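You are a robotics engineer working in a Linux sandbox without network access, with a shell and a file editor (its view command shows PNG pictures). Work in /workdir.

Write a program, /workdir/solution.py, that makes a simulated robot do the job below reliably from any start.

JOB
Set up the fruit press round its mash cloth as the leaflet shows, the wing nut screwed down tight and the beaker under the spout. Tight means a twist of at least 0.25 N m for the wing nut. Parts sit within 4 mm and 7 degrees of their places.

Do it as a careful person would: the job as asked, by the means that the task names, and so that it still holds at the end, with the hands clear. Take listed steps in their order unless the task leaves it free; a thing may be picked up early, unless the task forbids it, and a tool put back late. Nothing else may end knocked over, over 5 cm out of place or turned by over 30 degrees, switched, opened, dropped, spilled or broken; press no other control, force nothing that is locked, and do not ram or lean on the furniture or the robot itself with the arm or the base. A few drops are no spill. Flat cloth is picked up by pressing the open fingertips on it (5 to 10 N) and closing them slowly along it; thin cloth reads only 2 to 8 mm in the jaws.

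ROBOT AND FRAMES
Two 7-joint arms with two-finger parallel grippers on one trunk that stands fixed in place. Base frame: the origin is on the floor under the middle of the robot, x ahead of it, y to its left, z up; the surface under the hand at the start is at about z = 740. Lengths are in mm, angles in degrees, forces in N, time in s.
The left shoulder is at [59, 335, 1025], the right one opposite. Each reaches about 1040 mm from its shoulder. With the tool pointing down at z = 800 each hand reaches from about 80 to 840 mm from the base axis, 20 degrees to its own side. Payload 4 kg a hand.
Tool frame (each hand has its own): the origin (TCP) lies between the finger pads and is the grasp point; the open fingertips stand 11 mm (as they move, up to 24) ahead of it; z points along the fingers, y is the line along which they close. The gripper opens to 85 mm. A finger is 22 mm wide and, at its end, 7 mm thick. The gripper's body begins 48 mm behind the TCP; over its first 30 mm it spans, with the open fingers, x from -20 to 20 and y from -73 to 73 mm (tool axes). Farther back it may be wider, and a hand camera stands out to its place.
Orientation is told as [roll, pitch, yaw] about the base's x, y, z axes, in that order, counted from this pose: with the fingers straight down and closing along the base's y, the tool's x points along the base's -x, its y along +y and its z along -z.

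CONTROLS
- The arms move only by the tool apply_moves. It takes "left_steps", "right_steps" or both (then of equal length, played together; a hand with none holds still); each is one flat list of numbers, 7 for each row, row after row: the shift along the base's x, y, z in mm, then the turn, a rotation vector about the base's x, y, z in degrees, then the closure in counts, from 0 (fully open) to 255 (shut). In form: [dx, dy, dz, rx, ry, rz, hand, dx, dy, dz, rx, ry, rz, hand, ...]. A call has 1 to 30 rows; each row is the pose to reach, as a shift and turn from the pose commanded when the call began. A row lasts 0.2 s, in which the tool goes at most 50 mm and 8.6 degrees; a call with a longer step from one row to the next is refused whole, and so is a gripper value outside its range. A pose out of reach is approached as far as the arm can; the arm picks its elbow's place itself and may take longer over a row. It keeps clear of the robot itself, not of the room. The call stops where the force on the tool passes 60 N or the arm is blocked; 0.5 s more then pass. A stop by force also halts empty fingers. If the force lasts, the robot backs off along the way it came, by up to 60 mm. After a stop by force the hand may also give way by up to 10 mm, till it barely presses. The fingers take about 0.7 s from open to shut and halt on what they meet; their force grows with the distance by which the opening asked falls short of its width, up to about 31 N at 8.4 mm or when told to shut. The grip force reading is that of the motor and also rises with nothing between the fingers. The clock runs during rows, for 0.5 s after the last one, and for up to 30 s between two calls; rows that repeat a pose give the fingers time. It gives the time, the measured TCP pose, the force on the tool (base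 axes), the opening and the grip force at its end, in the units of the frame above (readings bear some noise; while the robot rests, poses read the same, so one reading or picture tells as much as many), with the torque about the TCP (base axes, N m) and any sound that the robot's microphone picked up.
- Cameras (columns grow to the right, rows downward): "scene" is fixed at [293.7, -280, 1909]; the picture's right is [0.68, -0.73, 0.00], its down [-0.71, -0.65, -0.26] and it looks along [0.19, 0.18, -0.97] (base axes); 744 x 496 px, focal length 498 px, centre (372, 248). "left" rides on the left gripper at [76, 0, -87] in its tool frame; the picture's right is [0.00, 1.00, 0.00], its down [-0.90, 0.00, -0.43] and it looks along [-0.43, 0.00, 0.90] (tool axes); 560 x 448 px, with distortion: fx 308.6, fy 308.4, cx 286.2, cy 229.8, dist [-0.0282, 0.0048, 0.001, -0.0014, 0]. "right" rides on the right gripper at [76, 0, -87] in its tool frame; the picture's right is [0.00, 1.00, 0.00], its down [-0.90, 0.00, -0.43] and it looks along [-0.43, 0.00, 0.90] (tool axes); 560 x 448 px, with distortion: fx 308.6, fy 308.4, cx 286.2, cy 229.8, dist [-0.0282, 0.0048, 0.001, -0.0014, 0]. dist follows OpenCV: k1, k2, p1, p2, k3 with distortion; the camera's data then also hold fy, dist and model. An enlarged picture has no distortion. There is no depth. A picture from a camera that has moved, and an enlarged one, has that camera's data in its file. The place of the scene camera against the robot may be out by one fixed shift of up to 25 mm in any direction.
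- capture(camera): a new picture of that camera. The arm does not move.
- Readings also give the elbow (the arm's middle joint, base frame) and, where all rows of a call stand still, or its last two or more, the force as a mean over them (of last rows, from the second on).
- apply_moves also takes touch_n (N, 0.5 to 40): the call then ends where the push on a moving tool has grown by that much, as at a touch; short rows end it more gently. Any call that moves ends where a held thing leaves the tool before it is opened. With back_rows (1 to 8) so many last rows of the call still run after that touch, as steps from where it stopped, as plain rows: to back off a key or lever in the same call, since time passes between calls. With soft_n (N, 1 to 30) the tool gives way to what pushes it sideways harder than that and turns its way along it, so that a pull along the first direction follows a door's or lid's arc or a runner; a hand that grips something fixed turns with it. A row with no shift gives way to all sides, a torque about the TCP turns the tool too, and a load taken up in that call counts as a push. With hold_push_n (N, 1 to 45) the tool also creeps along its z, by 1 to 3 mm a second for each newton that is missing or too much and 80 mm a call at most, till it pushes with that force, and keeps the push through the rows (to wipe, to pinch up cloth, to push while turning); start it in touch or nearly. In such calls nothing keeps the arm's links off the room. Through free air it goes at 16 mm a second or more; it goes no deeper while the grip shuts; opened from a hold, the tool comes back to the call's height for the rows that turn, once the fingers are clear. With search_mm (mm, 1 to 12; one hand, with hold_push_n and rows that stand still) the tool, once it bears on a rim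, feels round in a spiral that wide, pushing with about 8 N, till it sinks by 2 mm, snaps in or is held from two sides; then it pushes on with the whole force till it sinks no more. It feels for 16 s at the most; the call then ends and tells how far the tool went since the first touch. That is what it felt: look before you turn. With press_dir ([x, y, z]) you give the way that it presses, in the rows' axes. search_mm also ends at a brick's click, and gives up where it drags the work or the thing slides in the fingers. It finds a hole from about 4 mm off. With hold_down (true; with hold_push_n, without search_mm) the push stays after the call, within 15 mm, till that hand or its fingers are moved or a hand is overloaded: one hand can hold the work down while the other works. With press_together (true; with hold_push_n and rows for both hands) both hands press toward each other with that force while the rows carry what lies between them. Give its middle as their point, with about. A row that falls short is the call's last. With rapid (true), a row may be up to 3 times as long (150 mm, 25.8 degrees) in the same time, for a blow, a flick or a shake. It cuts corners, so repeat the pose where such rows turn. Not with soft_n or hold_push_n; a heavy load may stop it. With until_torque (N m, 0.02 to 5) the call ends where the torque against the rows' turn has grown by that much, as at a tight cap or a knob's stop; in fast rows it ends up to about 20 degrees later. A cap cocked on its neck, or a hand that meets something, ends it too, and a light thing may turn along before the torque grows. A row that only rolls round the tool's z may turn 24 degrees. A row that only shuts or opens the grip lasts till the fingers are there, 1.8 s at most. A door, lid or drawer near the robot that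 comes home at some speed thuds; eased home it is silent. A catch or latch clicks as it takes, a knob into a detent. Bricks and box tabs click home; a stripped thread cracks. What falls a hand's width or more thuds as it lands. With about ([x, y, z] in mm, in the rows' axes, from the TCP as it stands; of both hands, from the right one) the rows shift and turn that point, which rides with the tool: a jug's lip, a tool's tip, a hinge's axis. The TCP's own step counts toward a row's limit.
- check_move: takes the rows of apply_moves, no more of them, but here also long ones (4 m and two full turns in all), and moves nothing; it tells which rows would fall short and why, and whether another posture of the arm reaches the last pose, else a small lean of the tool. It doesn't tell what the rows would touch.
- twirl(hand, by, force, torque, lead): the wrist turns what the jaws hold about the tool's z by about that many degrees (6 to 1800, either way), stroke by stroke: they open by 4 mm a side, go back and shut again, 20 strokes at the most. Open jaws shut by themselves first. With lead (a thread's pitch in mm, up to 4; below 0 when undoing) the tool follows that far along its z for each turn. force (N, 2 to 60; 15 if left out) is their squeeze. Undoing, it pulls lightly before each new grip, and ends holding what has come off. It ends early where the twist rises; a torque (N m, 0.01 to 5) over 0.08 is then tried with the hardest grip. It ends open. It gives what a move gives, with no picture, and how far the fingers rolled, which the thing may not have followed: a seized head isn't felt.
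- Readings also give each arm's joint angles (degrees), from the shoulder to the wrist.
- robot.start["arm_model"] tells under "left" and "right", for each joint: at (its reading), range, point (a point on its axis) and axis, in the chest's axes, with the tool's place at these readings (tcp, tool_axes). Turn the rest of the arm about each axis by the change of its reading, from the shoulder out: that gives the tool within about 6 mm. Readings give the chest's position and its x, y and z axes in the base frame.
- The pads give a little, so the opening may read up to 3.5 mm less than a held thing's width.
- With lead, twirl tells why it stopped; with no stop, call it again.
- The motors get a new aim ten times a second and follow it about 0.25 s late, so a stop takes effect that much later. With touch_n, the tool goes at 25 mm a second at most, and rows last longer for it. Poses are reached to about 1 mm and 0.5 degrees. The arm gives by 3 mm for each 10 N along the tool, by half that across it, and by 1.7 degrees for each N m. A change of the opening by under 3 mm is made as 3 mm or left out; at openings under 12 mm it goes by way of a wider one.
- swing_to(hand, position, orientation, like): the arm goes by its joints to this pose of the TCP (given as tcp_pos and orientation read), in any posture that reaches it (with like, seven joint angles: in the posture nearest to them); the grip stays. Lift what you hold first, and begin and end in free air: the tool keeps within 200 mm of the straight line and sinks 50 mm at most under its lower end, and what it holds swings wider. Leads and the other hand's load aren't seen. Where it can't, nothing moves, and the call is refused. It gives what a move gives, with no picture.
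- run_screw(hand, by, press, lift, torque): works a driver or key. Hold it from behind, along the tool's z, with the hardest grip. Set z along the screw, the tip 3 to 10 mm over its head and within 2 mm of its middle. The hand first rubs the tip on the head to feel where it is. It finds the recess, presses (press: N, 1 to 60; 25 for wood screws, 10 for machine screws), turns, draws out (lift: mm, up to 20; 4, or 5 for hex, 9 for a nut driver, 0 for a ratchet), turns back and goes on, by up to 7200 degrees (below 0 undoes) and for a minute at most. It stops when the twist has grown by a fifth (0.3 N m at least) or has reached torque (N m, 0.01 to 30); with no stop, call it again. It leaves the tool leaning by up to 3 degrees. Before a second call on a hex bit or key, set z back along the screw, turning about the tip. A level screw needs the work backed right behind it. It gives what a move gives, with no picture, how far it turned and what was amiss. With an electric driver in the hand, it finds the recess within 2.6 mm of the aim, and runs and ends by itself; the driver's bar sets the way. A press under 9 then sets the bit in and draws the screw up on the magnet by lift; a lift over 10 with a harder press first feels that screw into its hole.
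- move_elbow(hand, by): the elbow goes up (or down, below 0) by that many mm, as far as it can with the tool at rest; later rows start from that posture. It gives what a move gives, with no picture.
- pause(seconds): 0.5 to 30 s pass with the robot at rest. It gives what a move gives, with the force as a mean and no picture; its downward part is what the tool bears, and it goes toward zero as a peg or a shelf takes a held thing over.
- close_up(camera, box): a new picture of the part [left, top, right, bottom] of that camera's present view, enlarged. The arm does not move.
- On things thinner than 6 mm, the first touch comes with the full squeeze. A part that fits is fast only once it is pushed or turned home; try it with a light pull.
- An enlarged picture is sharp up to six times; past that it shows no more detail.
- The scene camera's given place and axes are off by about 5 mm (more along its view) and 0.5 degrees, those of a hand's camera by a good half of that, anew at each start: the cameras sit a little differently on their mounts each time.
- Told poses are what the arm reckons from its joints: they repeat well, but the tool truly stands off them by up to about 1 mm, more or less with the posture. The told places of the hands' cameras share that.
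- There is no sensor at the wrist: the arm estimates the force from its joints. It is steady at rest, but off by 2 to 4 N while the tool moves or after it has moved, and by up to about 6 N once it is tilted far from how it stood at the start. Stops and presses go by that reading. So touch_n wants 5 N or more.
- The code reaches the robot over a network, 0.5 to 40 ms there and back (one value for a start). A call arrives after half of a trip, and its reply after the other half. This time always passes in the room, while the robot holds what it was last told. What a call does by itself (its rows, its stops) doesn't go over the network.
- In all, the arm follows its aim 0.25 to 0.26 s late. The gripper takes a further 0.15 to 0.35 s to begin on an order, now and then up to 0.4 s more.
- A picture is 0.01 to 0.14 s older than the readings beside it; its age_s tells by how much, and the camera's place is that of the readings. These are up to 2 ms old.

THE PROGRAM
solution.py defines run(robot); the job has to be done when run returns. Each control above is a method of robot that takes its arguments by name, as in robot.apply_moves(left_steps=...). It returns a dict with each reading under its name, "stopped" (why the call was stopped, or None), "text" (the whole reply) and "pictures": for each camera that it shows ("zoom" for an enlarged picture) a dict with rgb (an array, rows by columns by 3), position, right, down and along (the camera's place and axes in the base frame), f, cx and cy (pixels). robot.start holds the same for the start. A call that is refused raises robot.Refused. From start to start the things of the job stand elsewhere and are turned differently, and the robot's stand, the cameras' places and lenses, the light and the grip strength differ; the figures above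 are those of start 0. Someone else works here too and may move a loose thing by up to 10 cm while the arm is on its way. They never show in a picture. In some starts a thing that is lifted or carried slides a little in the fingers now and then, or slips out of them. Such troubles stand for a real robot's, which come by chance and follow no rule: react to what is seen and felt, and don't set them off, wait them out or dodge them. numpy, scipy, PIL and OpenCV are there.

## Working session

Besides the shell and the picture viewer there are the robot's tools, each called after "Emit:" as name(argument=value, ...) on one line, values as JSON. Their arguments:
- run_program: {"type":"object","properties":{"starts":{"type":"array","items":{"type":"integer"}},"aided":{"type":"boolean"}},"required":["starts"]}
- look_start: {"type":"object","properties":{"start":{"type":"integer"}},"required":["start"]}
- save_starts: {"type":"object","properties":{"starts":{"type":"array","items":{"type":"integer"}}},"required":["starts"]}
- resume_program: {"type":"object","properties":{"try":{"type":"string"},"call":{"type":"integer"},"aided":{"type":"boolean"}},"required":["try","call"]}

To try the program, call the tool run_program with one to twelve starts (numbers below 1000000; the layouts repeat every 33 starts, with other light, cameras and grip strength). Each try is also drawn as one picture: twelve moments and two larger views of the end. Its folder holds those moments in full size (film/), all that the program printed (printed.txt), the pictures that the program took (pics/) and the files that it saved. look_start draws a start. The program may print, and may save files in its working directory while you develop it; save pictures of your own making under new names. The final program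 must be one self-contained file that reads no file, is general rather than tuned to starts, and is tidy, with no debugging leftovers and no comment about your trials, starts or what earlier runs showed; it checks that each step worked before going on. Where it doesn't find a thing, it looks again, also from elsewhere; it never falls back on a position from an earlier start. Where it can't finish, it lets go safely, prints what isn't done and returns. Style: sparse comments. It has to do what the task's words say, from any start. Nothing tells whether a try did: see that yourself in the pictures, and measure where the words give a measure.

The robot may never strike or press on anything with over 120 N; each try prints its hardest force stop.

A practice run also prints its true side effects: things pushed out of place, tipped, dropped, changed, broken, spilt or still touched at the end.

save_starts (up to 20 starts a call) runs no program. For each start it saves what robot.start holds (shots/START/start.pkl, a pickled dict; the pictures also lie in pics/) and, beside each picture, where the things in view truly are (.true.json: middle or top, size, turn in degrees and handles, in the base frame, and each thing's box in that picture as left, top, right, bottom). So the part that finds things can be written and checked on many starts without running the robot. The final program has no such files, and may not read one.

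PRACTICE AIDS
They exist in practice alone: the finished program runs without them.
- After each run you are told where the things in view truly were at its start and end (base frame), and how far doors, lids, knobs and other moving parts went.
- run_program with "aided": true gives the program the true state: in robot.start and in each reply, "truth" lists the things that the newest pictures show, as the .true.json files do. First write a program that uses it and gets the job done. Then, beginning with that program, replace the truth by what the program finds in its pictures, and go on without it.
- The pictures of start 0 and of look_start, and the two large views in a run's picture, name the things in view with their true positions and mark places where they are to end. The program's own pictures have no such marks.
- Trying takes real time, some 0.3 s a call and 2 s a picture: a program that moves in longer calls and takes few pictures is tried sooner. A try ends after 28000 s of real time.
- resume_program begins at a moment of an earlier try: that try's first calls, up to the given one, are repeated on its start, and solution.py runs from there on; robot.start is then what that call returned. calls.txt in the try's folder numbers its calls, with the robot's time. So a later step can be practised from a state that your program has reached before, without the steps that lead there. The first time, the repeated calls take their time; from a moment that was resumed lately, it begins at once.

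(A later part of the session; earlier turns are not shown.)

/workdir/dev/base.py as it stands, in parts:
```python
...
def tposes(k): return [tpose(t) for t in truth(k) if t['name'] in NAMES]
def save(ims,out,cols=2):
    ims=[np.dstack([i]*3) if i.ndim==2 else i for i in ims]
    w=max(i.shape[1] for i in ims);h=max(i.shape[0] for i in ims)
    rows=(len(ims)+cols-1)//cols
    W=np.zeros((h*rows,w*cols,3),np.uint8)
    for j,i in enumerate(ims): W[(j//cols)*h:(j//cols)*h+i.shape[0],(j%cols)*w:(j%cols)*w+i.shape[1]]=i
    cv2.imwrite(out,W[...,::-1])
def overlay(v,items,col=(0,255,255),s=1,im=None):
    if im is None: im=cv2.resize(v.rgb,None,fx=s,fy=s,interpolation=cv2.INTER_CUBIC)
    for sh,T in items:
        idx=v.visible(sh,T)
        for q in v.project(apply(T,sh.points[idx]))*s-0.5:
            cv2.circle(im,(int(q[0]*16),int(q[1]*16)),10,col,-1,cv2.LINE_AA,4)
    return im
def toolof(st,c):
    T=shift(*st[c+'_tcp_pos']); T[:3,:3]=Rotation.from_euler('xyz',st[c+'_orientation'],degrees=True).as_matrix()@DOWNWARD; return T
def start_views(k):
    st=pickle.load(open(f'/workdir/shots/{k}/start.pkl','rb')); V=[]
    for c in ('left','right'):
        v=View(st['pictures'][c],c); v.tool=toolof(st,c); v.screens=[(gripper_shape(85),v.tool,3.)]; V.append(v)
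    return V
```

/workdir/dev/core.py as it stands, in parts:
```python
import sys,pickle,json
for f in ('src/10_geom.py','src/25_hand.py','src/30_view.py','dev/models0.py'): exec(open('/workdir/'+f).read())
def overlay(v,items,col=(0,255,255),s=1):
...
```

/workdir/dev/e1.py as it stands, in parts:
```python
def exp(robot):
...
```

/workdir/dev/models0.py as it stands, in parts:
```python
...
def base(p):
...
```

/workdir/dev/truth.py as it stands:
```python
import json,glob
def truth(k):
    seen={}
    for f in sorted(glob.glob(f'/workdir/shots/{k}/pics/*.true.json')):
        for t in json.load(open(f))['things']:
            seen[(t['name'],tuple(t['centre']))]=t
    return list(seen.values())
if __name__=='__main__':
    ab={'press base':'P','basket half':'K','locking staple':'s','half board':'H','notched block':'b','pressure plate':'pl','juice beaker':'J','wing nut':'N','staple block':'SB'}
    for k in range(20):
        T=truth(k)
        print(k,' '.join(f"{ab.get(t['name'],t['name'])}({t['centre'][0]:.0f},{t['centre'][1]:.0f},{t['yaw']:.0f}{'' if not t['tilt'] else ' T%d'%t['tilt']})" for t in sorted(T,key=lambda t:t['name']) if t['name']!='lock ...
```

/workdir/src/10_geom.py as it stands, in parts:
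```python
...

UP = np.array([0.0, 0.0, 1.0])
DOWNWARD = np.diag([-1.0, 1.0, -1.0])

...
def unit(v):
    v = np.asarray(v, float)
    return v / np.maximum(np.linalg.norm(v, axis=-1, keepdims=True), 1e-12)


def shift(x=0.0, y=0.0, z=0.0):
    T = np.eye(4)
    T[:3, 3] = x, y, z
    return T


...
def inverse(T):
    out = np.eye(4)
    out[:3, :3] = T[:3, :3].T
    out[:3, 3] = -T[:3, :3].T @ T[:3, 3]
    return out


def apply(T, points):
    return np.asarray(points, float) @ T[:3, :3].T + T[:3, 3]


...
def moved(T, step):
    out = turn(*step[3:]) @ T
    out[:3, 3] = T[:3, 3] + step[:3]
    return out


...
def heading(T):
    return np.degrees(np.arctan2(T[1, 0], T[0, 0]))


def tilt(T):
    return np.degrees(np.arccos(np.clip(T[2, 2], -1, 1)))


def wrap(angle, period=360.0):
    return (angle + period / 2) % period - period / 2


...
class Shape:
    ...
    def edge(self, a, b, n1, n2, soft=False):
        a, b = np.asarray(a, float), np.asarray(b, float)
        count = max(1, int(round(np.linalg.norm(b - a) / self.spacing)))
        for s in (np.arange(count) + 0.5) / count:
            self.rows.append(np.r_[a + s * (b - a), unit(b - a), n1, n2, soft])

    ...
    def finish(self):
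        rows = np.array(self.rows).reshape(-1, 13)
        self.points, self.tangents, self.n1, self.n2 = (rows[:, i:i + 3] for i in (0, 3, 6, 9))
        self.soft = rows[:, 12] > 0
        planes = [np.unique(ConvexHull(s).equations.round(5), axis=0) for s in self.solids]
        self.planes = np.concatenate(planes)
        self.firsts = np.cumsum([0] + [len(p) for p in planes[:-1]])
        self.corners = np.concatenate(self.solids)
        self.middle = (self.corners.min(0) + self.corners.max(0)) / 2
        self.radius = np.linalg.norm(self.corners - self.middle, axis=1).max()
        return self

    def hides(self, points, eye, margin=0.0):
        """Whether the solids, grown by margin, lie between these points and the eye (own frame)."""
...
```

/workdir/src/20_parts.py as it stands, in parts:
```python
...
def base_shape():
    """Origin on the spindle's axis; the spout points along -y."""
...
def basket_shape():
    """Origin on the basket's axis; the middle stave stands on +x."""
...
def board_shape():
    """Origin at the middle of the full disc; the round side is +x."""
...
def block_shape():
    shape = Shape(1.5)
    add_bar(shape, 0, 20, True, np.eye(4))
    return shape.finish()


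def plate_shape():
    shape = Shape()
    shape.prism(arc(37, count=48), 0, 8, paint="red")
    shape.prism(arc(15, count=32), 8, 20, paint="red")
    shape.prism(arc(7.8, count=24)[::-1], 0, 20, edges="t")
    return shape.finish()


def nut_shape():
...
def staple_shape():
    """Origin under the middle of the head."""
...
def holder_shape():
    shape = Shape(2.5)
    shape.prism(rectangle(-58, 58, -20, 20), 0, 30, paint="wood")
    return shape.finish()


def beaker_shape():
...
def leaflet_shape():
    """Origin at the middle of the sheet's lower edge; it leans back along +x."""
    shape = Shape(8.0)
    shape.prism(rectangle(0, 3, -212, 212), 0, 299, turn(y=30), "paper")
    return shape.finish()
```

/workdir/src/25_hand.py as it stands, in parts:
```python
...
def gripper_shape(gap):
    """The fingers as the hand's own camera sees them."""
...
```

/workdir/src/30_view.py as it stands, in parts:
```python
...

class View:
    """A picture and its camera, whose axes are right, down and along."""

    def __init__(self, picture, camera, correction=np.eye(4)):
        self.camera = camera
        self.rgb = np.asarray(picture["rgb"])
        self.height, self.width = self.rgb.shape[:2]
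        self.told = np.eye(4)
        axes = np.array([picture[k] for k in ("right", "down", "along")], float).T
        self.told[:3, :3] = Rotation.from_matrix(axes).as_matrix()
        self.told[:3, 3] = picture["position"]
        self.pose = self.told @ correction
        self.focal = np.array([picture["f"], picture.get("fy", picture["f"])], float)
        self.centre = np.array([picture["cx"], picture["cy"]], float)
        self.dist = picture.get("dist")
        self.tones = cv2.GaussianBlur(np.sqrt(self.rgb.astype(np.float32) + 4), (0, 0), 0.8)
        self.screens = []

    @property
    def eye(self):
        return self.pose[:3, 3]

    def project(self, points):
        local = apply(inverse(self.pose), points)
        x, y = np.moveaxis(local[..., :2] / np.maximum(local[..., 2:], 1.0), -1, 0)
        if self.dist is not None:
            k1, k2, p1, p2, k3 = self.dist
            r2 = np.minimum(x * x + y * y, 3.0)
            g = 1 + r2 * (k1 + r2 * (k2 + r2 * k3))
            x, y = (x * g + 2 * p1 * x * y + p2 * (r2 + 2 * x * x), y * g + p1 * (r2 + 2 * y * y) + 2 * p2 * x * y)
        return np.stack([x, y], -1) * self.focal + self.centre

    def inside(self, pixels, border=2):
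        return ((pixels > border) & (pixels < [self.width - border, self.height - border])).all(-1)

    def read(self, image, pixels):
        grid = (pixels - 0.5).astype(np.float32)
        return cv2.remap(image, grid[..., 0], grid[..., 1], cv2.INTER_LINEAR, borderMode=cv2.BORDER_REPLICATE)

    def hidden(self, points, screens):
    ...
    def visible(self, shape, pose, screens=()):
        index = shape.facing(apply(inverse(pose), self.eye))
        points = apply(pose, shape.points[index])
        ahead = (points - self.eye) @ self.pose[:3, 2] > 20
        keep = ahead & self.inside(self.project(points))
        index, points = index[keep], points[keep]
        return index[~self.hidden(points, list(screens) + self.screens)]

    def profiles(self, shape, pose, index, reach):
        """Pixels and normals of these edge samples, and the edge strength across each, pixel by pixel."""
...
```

```bash
cd /workdir; python3 - <<'E'
s=open('src/30_view.py').read()
s=s.replace('''class View:
    """A picture and its camera, whose axes are right, down and along."""

    def __init__(self, picture, camera, correction=np.eye(4)):
        self.camera = camera
''','''def ramp(x, low, high):
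    return np.clip((x - low) / (high - low), 0, 1)


class Camera:
    """What has been learnt of a camera: how it sits on its mount, its lens and its colour cast."""

    def __init__(self):
        self.mount, self.zoom, self.casts = np.eye(4), 1.0, []


class View:
    """A picture and the pose of its camera, whose axes are right, down and along."""

    def __init__(self, picture, camera):
        self.camera = camera
''')
s=s.replace('''        self.pose = self.told @ correction
        self.focal = np.array''','''        self.focal = np.array''')
s=s.replace('''    @property
    def eye(self):''','''    @property
    def pose(self):
        return self.told @ self.camera.mount

    @property
    def eye(self):''')
s=s.replace("np.stack([x, y], -1) * self.focal + self.centre","np.stack([x, y], -1) * self.focal * self.camera.zoom + self.centre")
s=s.replace('''    def inside(self''','''    def scale(self, point):
        """Pixels to the millimetre at this point."""
        return self.focal[0] / max((point - self.eye) @ self.pose[:3, 2], 30.0)

    def at_height(self, pixel, z):
        """The point at this height that shows in this pixel."""
        aim = np.array(pixel, float)
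        for _ in range(3):
            ray = self.pose[:3, :3] @ np.r_[(aim - self.centre) / self.focal, 1]
            aim += pixel - self.project(self.eye + 100 * ray)
        return self.eye + ray * (z - self.eye[2]) / min(ray[2], -1e-3)

    def inside(self''')
s=s.rstrip('\n')+'''

    def learn_cast(self):
        """The table's colour, taken from the bluer part of what lies at its height."""
        grid = np.mgrid[400:800:8, -500:500:8, TABLE:TABLE + 1].reshape(3, -1).T
        grid = grid[self.inside(self.project(grid))]
        grid = grid[~self.hidden(grid, self.screens)]
        if len(grid) > 200:
            tones = self.read(cv2.blur(self.rgb, (5, 5)), self.project(grid)[None])[0] + 8.0
            warmth = tones[:, 0] / tones[:, 2]
            low, high = np.percentile(warmth, [10, 40])
            self.camera.casts.append(np.median(tones[(warmth >= low) & (warmth <= high)], 0))

    @functools.cached_property
    def colours(self):
        """For each paint, how likely each pixel is to show it."""
        smooth = cv2.GaussianBlur(self.rgb.astype(np.float32), (0, 0), 0.6) + 8
        tones = np.log(smooth / np.median(self.camera.casts, 0).astype(np.float32))
        light, rg, gb = tones.mean(2), tones[..., 0] - tones[..., 1], tones[..., 1] - tones[..., 2]
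        red = ramp(rg - gb, 0.2, 0.4)
        green = ramp(-rg, 0.1, 0.25) * ramp(gb, 0.05, 0.2)
        bleached = 0.14 * ramp(smooth.max(2), 215, 255)
        wood = ramp(rg + gb + bleached, 0.27, 0.45) * (1 - red) * (1 - green)
        blue = ramp(-rg - gb, 0.1, 0.3)
        plain = (1 - red) * (1 - green) * (1 - wood) * (1 - blue)
        table = (plain > 0.5) & (np.abs(light) < 0.45)
        light = light - (np.median(light[table]) if table.any() else 0)
        return dict(red=red, green=green, wood=wood, blue=blue, dark=plain * ramp(-light, 0.35, 0.7),
                    paper=np.maximum(ramp(light, 0.1, 0.3), red + wood))

    def paint(self, shape, pose, canvas, inks, scale=1.0, corner=(0, 0)):
        """Fills the outline of each solid on the canvas with its ink, the lowest first."""
        points = apply(pose, shape.corners)
        depths = (points - self.eye) @ self.pose[:3, 2]
        pixels = ((self.project(points) - corner) * scale - 0.5).clip(-4000, 4000)
        pixels = np.round(pixels * 16).astype(np.int32)
        for k in np.argsort([points[part, 2].mean() for part in shape.parts]):
            part = shape.parts[k]
            if depths[part].max() > 25:
                cv2.fillConvexPoly(canvas, cv2.convexHull(pixels[part][depths[part] > 5]), inks[k], shift=4)
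        return canvas

    def clear_of(self, screens):
        """One where neither the fingers nor these other things show."""
        free = np.ones((self.height, self.width), np.uint8)
        for shape, pose, _ in list(screens) + self.screens:
            self.paint(shape, pose, free, [0] * len(shape.parts))
        return cv2.erode(free, np.ones((5, 5), np.uint8)).astype(np.float32)


'''
open('src/30_view.py','w').write(s)
s=open('src/10_geom.py').read()
s=s.replace('''        self.corners = np.concatenate(self.solids)
        self.middle = (self.corners.min(0) + self.corners.max(0)) / 2
''','''        self.corners = np.concatenate(self.solids)
        ends = np.cumsum([len(s) for s in self.solids])
        self.parts = [slice(end - len(s), end) for end, s in zip(ends, self.solids)]
        self.low, self.high = self.corners.min(0), self.corners.max(0)
        self.middle = (self.low + self.high) / 2
''')
s=s.replace("UP = np.array([0.0, 0.0, 1.0])\n","TABLE = 740.0\nUP = np.array([0.0, 0.0, 1.0])\n")
open('src/10_geom.py','w').write(s)
E
cat > src/35_fit.py <<'E'
# ---------------------------------------------------------------- fitting shapes to pictures

ON_TABLE = np.array([8, 8, 0.4, 0.15, 0.15, 8])


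def edge_pull(view, shape, pose, index, blur):
    """How far each edge sample is from an edge of the picture, its weight, and how that changes as it moves."""
    points = apply(pose, shape.points[index])
    scale = view.scale(apply(pose, shape.middle))
    blur = max(blur * scale, 0.9)
    reach = int(2.2 * blur + 3)
    pixels, across, strength = view.profiles(shape, pose, index, reach)
    before, middle, after = strength[:, :-2], strength[:, 1:-1], strength[:, 2:]
    peaks = np.where((middle >= before) & (middle > after), ramp(middle, 0.06, 0.6), 0)
    offsets = np.arange(1 - reach, reach) + np.clip(
        0.5 * (before - after) / np.minimum(before - 2 * middle + after, -1e-6), -0.5, 0.5)
    votes = np.sqrt(peaks) * np.exp(-0.5 * (offsets / blur) ** 2)
    best = np.arange(len(index)), votes.argmax(1)
    trust = votes[best] ** 2 / (votes.sum(1) + 0.05)
    length = np.minimum(shape.lengths[index] * scale / 10, 1)
    weights = trust * length / (0.15 + 0.25 * blur ** 2 + (0.15 * scale) ** 2)
    slopes = np.stack([((view.project(points + 0.05 * e) - pixels) * across).sum(1) for e in np.eye(3)], 1) / 0.05
    return offsets[best], weights, slopes, points, votes[best]


def twist_rows(slopes, points, frame):
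    return np.c_[slopes @ frame[:3, :3], np.radians(np.cross(points - frame[:3, 3], slopes)) @ frame[:3, :3]]


def nudge(frame, twist):
    """The motion that shifts and turns things along and about the axes of this frame."""
    return frame @ moved(np.eye(4), twist) @ inverse(frame)


def refine(views, shape, pose, spread, screens=(), frame=None, reach=3.0, twist=np.zeros(6)):
    """The pose, within spread of the given one, whose edges fit the views best, and the share that fits."""
    frame = shift(*apply(pose, shape.middle * [1, 1, 0])) if frame is None else frame
    blurs = np.r_[np.geomspace(reach, 0.35, 6), 0.35]
    for step, blur in enumerate(blurs):
        guess = nudge(frame, twist) @ pose
        if step in (0, 3):
            seen = [(view, view.visible(shape, guess, screens)) for view in views]
        normal, target, votes = np.diag(1 / spread ** 2), -twist / spread ** 2, []
        for view, index in seen:
            if len(index) > 3:
                offsets, weights, slopes, points, vote = edge_pull(view, shape, guess, index, blur)
                rows = twist_rows(slopes, points, shift(*(frame[:3, :3] @ twist[:3])) @ frame)
                normal, target = normal + rows.T @ (rows * weights[:, None]), target + rows.T @ (weights * offsets)
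                votes.append(vote)
        if not votes:
            return pose, 0.0
        twist = twist + np.linalg.solve(normal, target)
    return nudge(frame, twist) @ pose, np.concatenate(votes).mean()


def calibrate(views, things):
    """Fits the cameras' mounts and lenses together with the poses of the things that they show."""
    cameras = list(dict.fromkeys(view.camera for view in views))
    seen = [(view, k, view.visible(thing.shape, thing.pose, screens_of(things, thing)))
            for view in views for k, thing in enumerate(things)]
    spread = np.r_[np.tile([4, 4, 4, 0.5, 0.5, 0.5, 0.006], len(cameras)), np.tile(ON_TABLE, len(things))]
    total = np.zeros(len(spread))
    for blur in (2.5, 2.0, 1.5, 1.0, 0.7, 0.5, 0.35, 0.35):
        normal, target = np.diag(1 / spread ** 2), -total / spread ** 2
        frames = [shift(*thing.pose[:3, 3]) for thing in things]
        for view, k, index in seen:
            if len(index) > 20:
                offsets, weights, slopes, points, _ = edge_pull(view, things[k].shape, things[k].pose, index, blur)
                depths = (points - view.eye) @ view.pose[:3, 2]
                rows = np.c_[-twist_rows(slopes, points, view.pose), -(slopes @ view.pose[:3, 2]) * depths,
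                             twist_rows(slopes, points, frames[k])]
                columns = np.r_[7 * cameras.index(view.camera) + np.arange(7), 7 * len(cameras) + 6 * k + np.arange(6)]
                normal[np.ix_(columns, columns)] += rows.T @ (rows * weights[:, None])
                target[columns] += rows.T @ (weights * offsets)
        step = np.linalg.solve(normal, target)
        total += step
        for camera, change in zip(cameras, step[:7 * len(cameras)].reshape(-1, 7)):
            camera.mount = camera.mount @ moved(np.eye(4), change[:6])
            camera.zoom *= 1 + change[6]
        for thing, frame, change in zip(things, frames, step[7 * len(cameras):].reshape(-1, 6)):
            thing.pose = nudge(frame, change) @ thing.pose


def screens_of(things, but=None):
    return [(thing.shape, thing.pose, 0.3) for thing in things if thing is not but]


# ---------------------------------------------------------------- finding things by colour and outline

class Patch:
    """The part of a view round some pixels, shrunk so that outlines can be matched against it quickly."""

    def __init__(self, view, kind, free, pixel, scale, slack=0.0):
        self.view, self.kind = view, kind
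        self.scale = min(1.0, 40 / (kind.shape.radius * scale))
        self.half = int(1.45 * kind.shape.radius * scale * self.scale) + 6
        self.slack = int(slack * self.scale)
        size = 2 * (self.half + self.slack)
        warp = np.c_[np.eye(2) * self.scale, size / 2 - 0.5 + (0.5 - np.asarray(pixel)) * self.scale]

        def cut(image):
            return cv2.warpAffine(cv2.GaussianBlur(image, (0, 0), 0.4 / self.scale), warp, (size, size))

        self.pixel, self.free = np.asarray(pixel), cut(free)
        self.maps = {paint: cut(view.colours[paint] * free) for paint in kind.paints}

    def masks(self, pose):
        inks = [1 + (self.kind.paints.index(p) + 1 if p in self.kind.paints else 0) for p in self.kind.shape.paints]
        canvas = np.zeros((2 * self.half,) * 2, np.uint8)
        corner = self.view.project(apply(pose, self.kind.shape.middle)) - self.half / self.scale
        self.view.paint(self.kind.shape, pose, canvas, inks, self.scale, corner)
        near = cv2.dilate((canvas > 0).astype(np.float32), np.ones((3, 3), np.uint8))
        ring = cv2.dilate(near, np.ones((7, 7), np.uint8)) - near
        return [(canvas == k + 2).astype(np.float32) for k in range(len(self.kind.paints))], ring

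    def match(self, pose):
        """The best score that this pose reaches when shifted over the table, and the shifted pose."""
        masks, ring = self.masks(pose)
        area = sum(mask.sum() for mask in masks) + 1e-6
        score = sum(cv2.matchTemplate(2 * self.maps[paint] - self.free, mask, cv2.TM_CCORR)
                    for paint, mask in zip(self.kind.paints, masks)) / area
        score -= cv2.matchTemplate(sum(self.maps.values()), ring, cv2.TM_CCORR) / (ring.sum() + 1e-6)
        _, best, _, place = cv2.minMaxLoc(score)
        middle = apply(pose, self.kind.shape.middle)
        found = self.view.at_height(self.pixel + (np.array(place) - self.slack) / self.scale, middle[2])
        return best, shift(*(found - middle)) @ pose


def colour_fit(views, kind, pose, screens):
    """How well the colours in and round the outline fit, and in how many whole views that was seen."""
    total = count = 0.0
    for view in views:
        middle = apply(pose, kind.shape.middle)
        if (middle - view.eye) @ view.pose[:3, 2] > 40 and view.inside(view.project(middle), -60):
            patch = Patch(view, kind, view.clear_of(screens), view.project(middle), view.scale(middle))
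            masks, ring = patch.masks(pose)
            shown = sum((mask * patch.free).sum() for mask in masks)
            if shown > 3:
                inside = sum((mask * patch.maps[paint]).sum() for paint, mask in zip(kind.paints, masks)) / shown
                outside = (ring * sum(patch.maps.values())).sum() / max((ring * patch.free).sum(), 0.3 * ring.sum())
                share = (shown / sum(mask.sum() for mask in masks)) ** 2
                total, count = total + share * (inside - outside), count + share
    return total / max(count, 1e-6), count


def sightings(view, kind, rests, screens, floor):
    """Scores and poses of the likeliest place of this kind in each patch of its colour."""
    free = view.clear_of(screens)
    marked = (view.colours[kind.paints[0]] * free > 0.5).astype(np.uint8)
    marked = cv2.morphologyEx(marked, cv2.MORPH_CLOSE, np.ones((5, 5), np.uint8))
    for left, top, width, height, area in cv2.connectedComponentsWithStats(marked)[2][1:]:
        pixel = np.array([left + width / 2, top + height / 2])
        middle = view.at_height(pixel, floor + apply(rests[0], kind.shape.middle)[2])
        scale = view.scale(middle)
        if not (200 < middle[0] < 1100 and abs(middle[1]) < 800 and area > kind.least_area * scale ** 2):
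            continue
        size = kind.shape.radius * scale
        patch = Patch(view, kind, free, pixel, scale, max(max(width, height) / 2 - 0.4 * size, 0.45 * size))
        for rest in rests:
            lying = shift(*middle[:2], floor) @ shift(*-apply(rest, kind.shape.middle)[:2])
            period = kind.period if tilt(rest) < 1 else 360
            about = shift(*middle)
            best = max((patch.match(nudge(about, [0, 0, 0, 0, 0, yaw]) @ lying @ rest)
                        for yaw in range(0, period, 15)), key=lambda found: found[0])
            if best[0] > 0.15:
                about = shift(*apply(best[1], kind.shape.middle))
                yield max((patch.match(nudge(about, [0, 0, 0, 0, 0, yaw]) @ best[1]) for yaw in range(-9, 10, 3)),
                          key=lambda found: found[0])


E
cat >> src/20_parts.py <<'E'
class Kind:
    """A sort of thing: its shape, telling colours, the turn after which it looks the same, and its count."""

    def __init__(self, name, shape, paints, period, count, least_area):
        self.name, self.shape, self.paints = name, shape, paints
        self.period, self.count, self.least_area = period, count, least_area
        self.upright = shift(z=-shape.low[2])


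BASE = Kind("press base", base_shape(), ["red", "wood"], 360, 1, 6000)
LEAFLET = Kind("leaflet", leaflet_shape(), ["paper"], 360, 1, 15000)
BASKET = Kind("basket half", basket_shape(), ["wood"], 360, 2, 1200)
HOLDER = Kind("staple block", holder_shape(), ["wood"], 180, 1, 2000)
BOARD = Kind("half board", board_shape(), ["wood"], 360, 2, 2000)
BLOCK = Kind("notched block", block_shape(), ["wood"], 180, 4, 500)
PLATE = Kind("pressure plate", plate_shape(), ["red"], 15, 1, 1500)
BEAKER = Kind("beaker", beaker_shape(), ["blue"], 15, 1, 60)
NUT = Kind("wing nut", nut_shape(), ["dark"], 180, 1, 300)
STAPLE = Kind("staple", staple_shape(), ["green"], 180, 2, 60)


class Thing:
    def __init__(self, kind, pose):
        self.kind, self.shape, self.pose = kind, kind.shape, pose
        self.place = None


E
python3 - <<'E'
s=open('/workdir/src/10_geom.py').read()
s=s.replace("self.rows.append(np.r_[a + s * (b - a), unit(b - a), n1, n2, soft])","self.rows.append(np.r_[a + s * (b - a), unit(b - a), n1, n2, soft, length / count])")
s=s.replace("        count = max(1, int(round(np.linalg.norm(b - a) / self.spacing)))\n","        length = np.linalg.norm(b - a)\n        count = max(1, int(round(length / self.spacing)))\n")
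s=s.replace("reshape(-1, 13)","reshape(-1, 14)").replace("self.soft = rows[:, 12] > 0","self.soft, self.lengths = rows[:, 12] > 0, rows[:, 13]")
open('/workdir/src/10_geom.py','w').write(s)
s=open('/workdir/dev/base.py').read()
s=s.replace("v=View(st['pictures'][c],c); v.tool=toolof(st,c); v.screens=[(gripper_shape(85),v.tool,3.)]; V.append(v)","v=View(st['pictures'][c],Camera()); v.tool=toolof(st,c); v.screens=[(gripper_shape(85),v.tool,3.)]; v.learn_cast(); V.append(v)")
s+='''
KK=dict(base=BASE,basket=BASKET,board=BOARD,block=BLOCK,plate=PLATE,beaker=BEAKER,nut=NUT,holder=HOLDER,staple=STAPLE)
'''
open('/workdir/dev/base.py','w').write(s)
E
cat > /tmp/a.py <<'E'
exec(open('/workdir/dev/base.py').read())
ims=[]
for k in map(int,sys.argv[1:]):
    V=start_views(k); TT=tposes(k); things=[]; t0=time.time()
    for kind in (BASE,LEAFLET,BASKET,HOLDER,BOARD,PLATE,BLOCK,BEAKER,NUT):
        S=screens_of(things); t1=time.time()
        C=sorted((c for v in V for c in sightings(v,kind,[kind.upright],S,TABLE)),key=lambda c:-c[0])
        for sc,T in C:
            S=screens_of(things)
            T2,q=refine(V,kind.shape,T,ON_TABLE*[1,1,3,3,3,1],S)
            cf,n=colour_fit(V,kind,T2,S)
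            e=min([(np.linalg.norm((T2-P)[:2,3]),abs(wrap(heading(T2)-heading(P),kind.period))) for nm,P in TT if KK[nm] is kind] or [(0,0)])
            ok=cf>0.45 and n>0.25 and q>0.3 and sum(t.kind is kind for t in things)<kind.count
            print(k,f'{kind.name:15s} sc {sc:.2f} edge {q:.2f} col {cf:.2f} n {n:.2f} err {e[0]:.1f} {e[1]:.1f}','OK' if ok else '', T2[:2,3].round(), round(time.time()-t1,1))
            if ok: things.append(Thing(kind,T2))
    ims+=[overlay(v,[(t.shape,t.pose) for t in things]) for v in V]
save(ims,'/tmp/m1.png',3)
E
python3 /tmp/a.py 0 2 12
```

```text
0 press base      sc 0.80 edge 0.66 col 0.89 n 1.82 err 2.7 0.6 OK [655. -44.] 0.3
0 press base      sc 0.77 edge 0.58 col -0.01 n 0.00 err 5.0 0.8  [658. -43.] 0.3
0 leaflet         sc 0.30 edge 0.09 col 0.45 n 0.53 err 0.0 0.0  [ 864. -242.] 0.2
0 leaflet         sc 0.21 edge 0.42 col 0.69 n 0.11 err 0.0 0.0  [1054.  254.] 0.2
0 basket half     sc 0.76 edge 0.74 col 0.88 n 1.01 err 2.8 0.3 OK [627. 261.] 1.5
0 basket half     sc 0.74 edge 0.73 col 0.81 n 1.94 err 3.6 0.3 OK [564. 178.] 1.6
0 basket half     sc 0.40 edge 0.73 col 0.00 n 0.00 err 3.2 0.8  [564. 178.] 1.6
0 basket half     sc 0.39 edge 0.14 col 0.58 n 0.38 err 476.2 110.7  [859. 677.] 1.7
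0 basket half     sc 0.35 edge 0.16 col 0.53 n 1.06 err 373.6 82.3  [ 503. -190.] 1.7
0 basket half     sc 0.34 edge 0.16 col 0.58 n 1.62 err 445.8 110.4  [ 587. -266.] 1.8
0 basket half     sc 0.27 edge 0.21 col 0.54 n 1.35 err 396.2 0.2  [ 486. -210.] 1.8
0 basket half     sc 0.24 edge 0.18 col 0.37 n 2.00 err 248.4 76.4  [366.  25.] 1.9
0 basket half     sc 0.22 edge 0.20 col 0.56 n 1.00 err 208.5 69.1  [390. 300.] 1.9
0 basket half     sc 0.18 edge 0.22 col 0.50 n 1.38 err 395.4 0.5  [ 483. -209.] 1.9
0 basket half     sc 0.16 edge 0.20 col 0.43 n 1.11 err 213.2 116.7  [358. 114.] 2.0
0 staple block    sc 0.77 edge 0.50 col 0.76 n 1.75 err 5.6 0.3 OK [ 556. -257.] 0.4
0 staple block    sc 0.72 edge 0.46 col 0.39 n 0.00 err 1.8 0.6  [ 551. -256.] 0.4
0 staple block    sc 0.57 edge 0.18 col 0.42 n 0.91 err 969.2 2.9  [828. 675.] 0.5
0 staple block    sc 0.41 edge 0.30 col 0.61 n 2.00 err 378.6 25.5  [408.  97.] 0.5
0 staple block    sc 0.39 edge 0.30 col 0.63 n 1.00 err 602.8 26.9  [438. 338.] 0.5
0 staple block    sc 0.35 edge 0.29 col 0.53 n 2.00 err 366.2 26.5  [408.  83.] 0.5
0 staple block    sc 0.23 edge 0.24 col 0.22 n 1.36 err 308.7 75.5  [ 853. -320.] 0.5
0 half board      sc 0.97 edge 0.67 col 0.95 n 2.00 err 2.8 0.2 OK [432. 103.] 0.6
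0 half board      sc 0.91 edge 0.80 col 0.95 n 1.00 err 2.3 0.8 OK [462. 350.] 0.6
0 half board      sc 0.87 edge 0.67 col 0.00 n 0.00 err 3.2 0.3  [432. 102.] 0.7
0 half board      sc 0.58 edge 0.17 col 0.45 n 0.75 err 550.0 100.7  [846. 742.] 0.7
0 half board      sc 0.33 edge 0.23 col 0.23 n 1.42 err 577.0 78.6  [ 851. -291.] 0.7
0 half board      sc 0.33 edge 0.23 col 0.41 n 1.35 err 392.9 155.7  [ 439. -289.] 0.7
0 half board      sc 0.24 edge 0.36 col 0.54 n 1.00 err 672.7 69.2  [1008. -239.] 0.7
0 pressure plate  sc 0.98 edge 0.79 col 0.98 n 1.00 err 7.1 7.0 OK [ 427. -522.] 0.0
0 notched block   sc 0.95 edge 0.60 col 0.91 n 1.99 err 0.4 0.3 OK [ 450. -255.] 0.4
0 notched block   sc 0.92 edge 0.86 col 0.95 n 1.00 err 5.7 0.4 OK [ 457. -415.] 0.4
0 notched block   sc 0.91 edge 0.43 col 0.00 n 0.00 err 3.1 0.7  [ 452. -257.] 0.4
0 notched block   sc 0.91 edge 0.54 col 0.81 n 2.00 err 1.5 2.1 OK [400. -42.] 0.5
0 notched block   sc 0.90 edge 0.81 col 0.94 n 1.00 err 6.8 0.7 OK [ 525. -447.] 0.5
0 notched block   sc 0.80 edge 0.54 col 0.52 n 0.00 err 3.6 0.8  [402. -43.] 0.5
0 notched block   sc 0.62 edge 0.15 col 0.33 n 0.97 err 881.7 63.2  [838. 724.] 0.5
0 notched block   sc 0.43 edge 0.50 col 0.26 n 1.97 err 327.8 74.0  [ 843. -392.] 0.5
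0 notched block   sc 0.42 edge 0.16 col 0.18 n 1.97 err 332.9 57.6  [ 827. -316.] 0.6
0 notched block   sc 0.26 edge 0.43 col 0.45 n 1.00 err 518.2 86.3  [ 999. -248.] 0.6
0 notched block   sc 0.19 edge 0.41 col 0.26 n 0.80 err 289.0 0.6  [ 807. -414.] 0.6
0 beaker          sc 0.34 edge 0.73 col 0.71 n 0.41 err 9.2 7.2 OK [ 699. -375.] 0.0
0 wing nut        sc 0.53 edge 0.13 col 0.04 n 1.47 err 492.6 77.9  [615.  87.] 0.5
0 wing nut        sc 0.50 edge 0.57 col 0.52 n 1.00 err 6.6 0.6 OK [ 571. -407.] 0.5
0 wing nut        sc 0.47 edge 0.23 col 0.40 n 0.66 err 694.7 84.7  [623. 289.] 0.5
0 wing nut        sc 0.44 edge 0.19 col 0.22 n 1.26 err 391.8 30.2  [ 255. -164.] 0.6
0 wing nut        sc 0.43 edge 0.17 col -0.03 n 1.47 err 229.4 77.3  [ 592. -175.] 0.6
0 wing nut        sc 0.36 edge 0.17 col 0.16 n 1.86 err 525.8 59.1  [280.  38.] 0.6
0 wing nut        sc 0.33 edge 0.19 col 0.11 n 1.15 err 492.2 72.8  [565.  89.] 0.6
0 wing nut        sc 0.27 edge 0.31 col 0.70 n 0.30 err 179.3 55.5  [ 448. -268.] 0.7
0 wing nut        sc 0.20 edge 0.29 col 0.44 n 0.69 err 293.4 30.5  [ 755. -179.] 0.7
2 press base      sc 0.51 edge 0.46 col 0.51 n 1.84 err 5.3 89.4 OK [494.  33.] 0.3
2 press base      sc 0.29 edge 0.28 col -0.07 n 0.09 err 10.2 89.7  [499.  36.] 0.3
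2 leaflet         sc 0.25 edge 0.25 col 0.75 n 0.18 err 0.0 0.0  [ 833. -256.] 0.1
2 basket half     sc 0.58 edge 0.57 col 0.80 n 1.40 err 2.5 0.1 OK [602. 197.] 1.5
2 basket half     sc 0.48 edge 0.59 col 0.06 n 0.00 err 6.7 0.1  [608. 196.] 1.6
2 basket half     sc 0.37 edge 0.17 col 0.72 n 0.37 err 230.5 142.9  [560. -32.] 1.6
2 basket half     sc 0.36 edge 0.19 col 0.73 n 0.44 err 361.0 76.8  [ 522. -158.] 1.7
2 basket half     sc 0.33 edge 0.19 col 0.68 n 0.67 err 215.7 73.2  [626. 457.] 1.7
2 basket half     sc 0.32 edge 0.67 col 0.67 n 1.00 err 3.8 0.2 OK [408. 455.] 1.7
2 basket half     sc 0.30 edge 0.14 col 0.61 n 0.27 err 89.0 138.7  [560. 116.] 1.8
2 basket half     sc 0.26 edge 0.16 col 0.82 n 0.12 err 512.7 29.6  [829. 748.] 1.8
2 basket half     sc 0.17 edge 0.15 col 0.65 n 0.07 err 255.5 141.2  [567. -59.] 1.9
2 staple block    sc 0.67 edge 0.68 col 0.85 n 0.96 err 5.2 0.3 OK [ 593. -175.] 0.4
2 staple block    sc 0.59 edge 0.43 col 0.81 n 0.52 err 274.3 28.4  [623.  97.] 0.5
2 staple block    sc 0.51 edge 0.51 col 0.82 n 0.48 err 158.5 29.2  [627. -21.] 0.5
2 staple block    sc 0.42 edge 0.37 col 0.62 n 1.08 err 456.7 22.4  [401. 242.] 0.5
2 staple block    sc 0.40 edge 0.33 col 0.69 n 1.00 err 590.3 85.6  [605. 415.] 0.5
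2 staple block    sc 0.34 edge 0.56 col 0.82 n 0.22 err 918.7 62.8  [849. 706.] 0.5
2 staple block    sc 0.21 edge 0.20 col 0.00 n 0.14 err 25.0 30.5  [ 580. -151.] 0.5
2 half board      sc 0.96 edge 0.64 col 0.95 n 1.10 err 1.8 0.3 OK [379. 241.] 0.6
2 half board      sc 0.87 edge 0.73 col 0.94 n 1.00 err 4.1 0.2 OK [620. 445.] 0.6
2 half board      sc 0.59 edge 0.21 col 0.73 n 0.81 err 387.5 174.4  [663. -26.] 0.7
2 half board      sc 0.56 edge 0.22 col 0.66 n 0.62 err 306.7 173.3  [654. 101.] 0.7
2 half board      sc 0.50 edge 0.21 col 0.81 n 0.52 err 363.9 65.1  [829. 739.] 0.7
2 pressure plate  sc 0.99 edge 0.82 col 0.99 n 1.00 err 4.7 7.3 OK [ 459. -290.] 0.0
2 notched block   sc 0.92 edge 0.52 col 0.90 n 2.00 err 4.3 0.2 OK [ 734. -101.] 0.5
2 notched block   sc 0.88 edge 0.67 col 0.93 n 1.00 err 4.5 0.2 OK [ 458. -191.] 0.5
2 notched block   sc 0.86 edge 0.82 col 0.92 n 1.00 err 4.8 0.6 OK [ 540. -417.] 0.5
2 notched block   sc 0.79 edge 0.58 col 0.00 n 0.00 err 6.3 0.0  [ 736. -102.] 0.5
2 notched block   sc 0.53 edge 0.27 col 0.57 n 1.71 err 104.7 19.2  [648. -37.] 0.6
2 notched block   sc 0.52 edge 0.20 col 0.20 n 0.93 err 183.4 5.2  [632.  53.] 0.6
2 notched block   sc 0.50 edge 0.19 col 0.59 n 0.70 err 800.7 56.7  [829. 693.] 0.6
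2 notched block   sc 0.48 edge 0.27 col 0.25 n 1.56 err 211.3 7.1  [ 858. -270.] 0.6
2 notched block   sc 0.37 edge 0.51 col 0.42 n 1.14 err 199.5 47.4  [ 877. -236.] 0.6
2 notched block   sc 0.37 edge 0.81 col 0.92 n 0.13 err 4.4 0.0  [ 403. -132.] 0.7
2 notched block   sc 0.23 edge 0.48 col 0.43 n 0.55 err 341.2 71.0  [1070.  -74.] 0.7
2 notched block   sc 0.22 edge 0.18 col 0.40 n 1.07 err 227.5 20.0  [642. 108.] 0.7
2 notched block   sc 0.16 edge 0.30 col 0.31 n 1.00 err 161.5 76.5  [ 891. -118.] 0.7
2 wing nut        sc 0.65 edge 0.48 col 0.76 n 0.87 err 1.7 6.2 OK [ 613. -306.] 0.4
2 wing nut        sc 0.59 edge 0.17 col 0.45 n 0.88 err 522.9 64.7  [591. 217.] 0.5
2 wing nut        sc 0.42 edge 0.18 col 0.13 n 0.81 err 523.3 42.8  [624. 217.] 0.5
2 wing nut        sc 0.37 edge 0.19 col 0.60 n 0.67 err 716.6 26.6  [456. 394.] 0.5
2 wing nut        sc 0.29 edge 0.28 col 0.57 n 0.42 err 389.6 10.7  [287. -90.] 0.5
2 wing nut        sc 0.23 edge 0.21 col 0.34 n 0.52 err 230.8 25.6  [713. -99.] 0.6
12 press base      sc 0.78 edge 0.65 col 0.87 n 1.70 err 4.8 0.1 OK [594. -28.] 0.3
12 press base      sc 0.67 edge 0.70 col 0.10 n 0.00 err 4.6 0.1  [594. -28.] 0.3
12 leaflet         sc 0.31 edge 0.40 col 0.72 n 0.39 err 0.0 0.0 OK [ 836. -285.] 0.1
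12 basket half     sc 0.70 edge 0.67 col 0.85 n 1.08 err 4.9 0.2 OK [753. 234.] 0.8
12 basket half     sc 0.30 edge 0.14 col 0.62 n 1.00 err 534.6 136.6  [ 562. -268.] 0.8
12 basket half     sc 0.29 edge 0.13 col 0.79 n 0.18 err 272.1 44.8  [856. 669.] 0.8
12 basket half     sc 0.26 edge 0.21 col 0.51 n 1.00 err 289.4 21.2  [459. 232.] 0.8
12 basket half     sc 0.22 edge 0.74 col 0.67 n 0.40 err 3.2 0.3 OK [710. 443.] 0.9
12 basket half     sc 0.15 edge 0.15 col 0.45 n 1.00 err 292.0 19.1  [456. 232.] 0.9
12 staple block    sc 0.78 edge 0.75 col 0.89 n 1.00 err 3.7 0.1 OK [ 631. -248.] 0.2
12 staple block    sc 0.44 edge 0.33 col 0.68 n 1.00 err 476.4 34.1  [521. 219.] 0.2
12 staple block    sc 0.40 edge 0.39 col 0.61 n 1.00 err 511.8 27.1  [420. 222.] 0.2
12 staple block    sc 0.37 edge 0.52 col 0.58 n 0.26 err 951.6 32.2  [815. 690.] 0.2
12 half board      sc 0.97 edge 0.91 col 0.98 n 1.00 err 0.9 0.1 OK [442. 221.] 0.2
12 half board      sc 0.96 edge 0.73 col 0.98 n 1.00 err 1.8 0.2 OK [499. 222.] 0.2
12 half board      sc 0.51 edge 0.23 col 0.51 n 0.55 err 571.2 165.4  [847. 673.] 0.2
12 pressure plate  sc 0.99 edge 0.73 col 0.99 n 1.00 err 2.9 7.1 OK [ 550. -506.] 0.0
12 notched block   sc 0.91 edge 0.80 col 0.94 n 1.00 err 3.3 0.2 OK [ 420. -362.] 0.2
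12 notched block   sc 0.90 edge 0.67 col 0.93 n 1.00 err 2.7 0.2 OK [ 401. -297.] 0.3
12 notched block   sc 0.83 edge 0.58 col 0.93 n 1.09 err 3.0 1.8 OK [ 371. -113.] 0.3
12 notched block   sc 0.43 edge 0.00 col 0.24 n 0.86 err 912.8 1.0  [843. 670.] 0.3
12 notched block   sc 0.42 edge 0.77 col 0.90 n 0.28 err 2.8 0.3 OK [ 680. -434.] 0.3
12 notched block   sc 0.17 edge 0.33 col 0.00 n 0.05 err 15.9 3.7  [376. -95.] 0.3
12 beaker          sc 0.77 edge 0.78 col 0.83 n 1.00 err 3.0 3.5 OK [ 580. -420.] 0.0
12 wing nut        sc 0.46 edge 0.96 col 0.59 n 0.32 err 416.3 84.3 OK [849. -24.] 0.4
12 wing nut        sc 0.43 edge 0.19 col 0.33 n 0.94 err 486.7 66.1  [742. 154.] 0.4
12 wing nut        sc 0.43 edge 0.18 col 0.27 n 0.74 err 121.0 36.5  [ 567. -167.] 0.4
12 wing nut        sc 0.41 edge 0.22 col 0.30 n 0.79 err 187.4 71.7  [ 659. -153.] 0.5
12 wing nut        sc 0.37 edge 0.52 col 0.46 n 1.00 err 3.7 0.1  [ 520. -283.] 0.5
12 wing nut        sc 0.33 edge 0.20 col 0.69 n 0.45 err 204.7 44.6  [ 383. -127.] 0.5
12 wing nut        sc 0.25 edge 0.10 col 0.11 n 1.14 err 215.6 21.6  [419. -88.] 0.5
```

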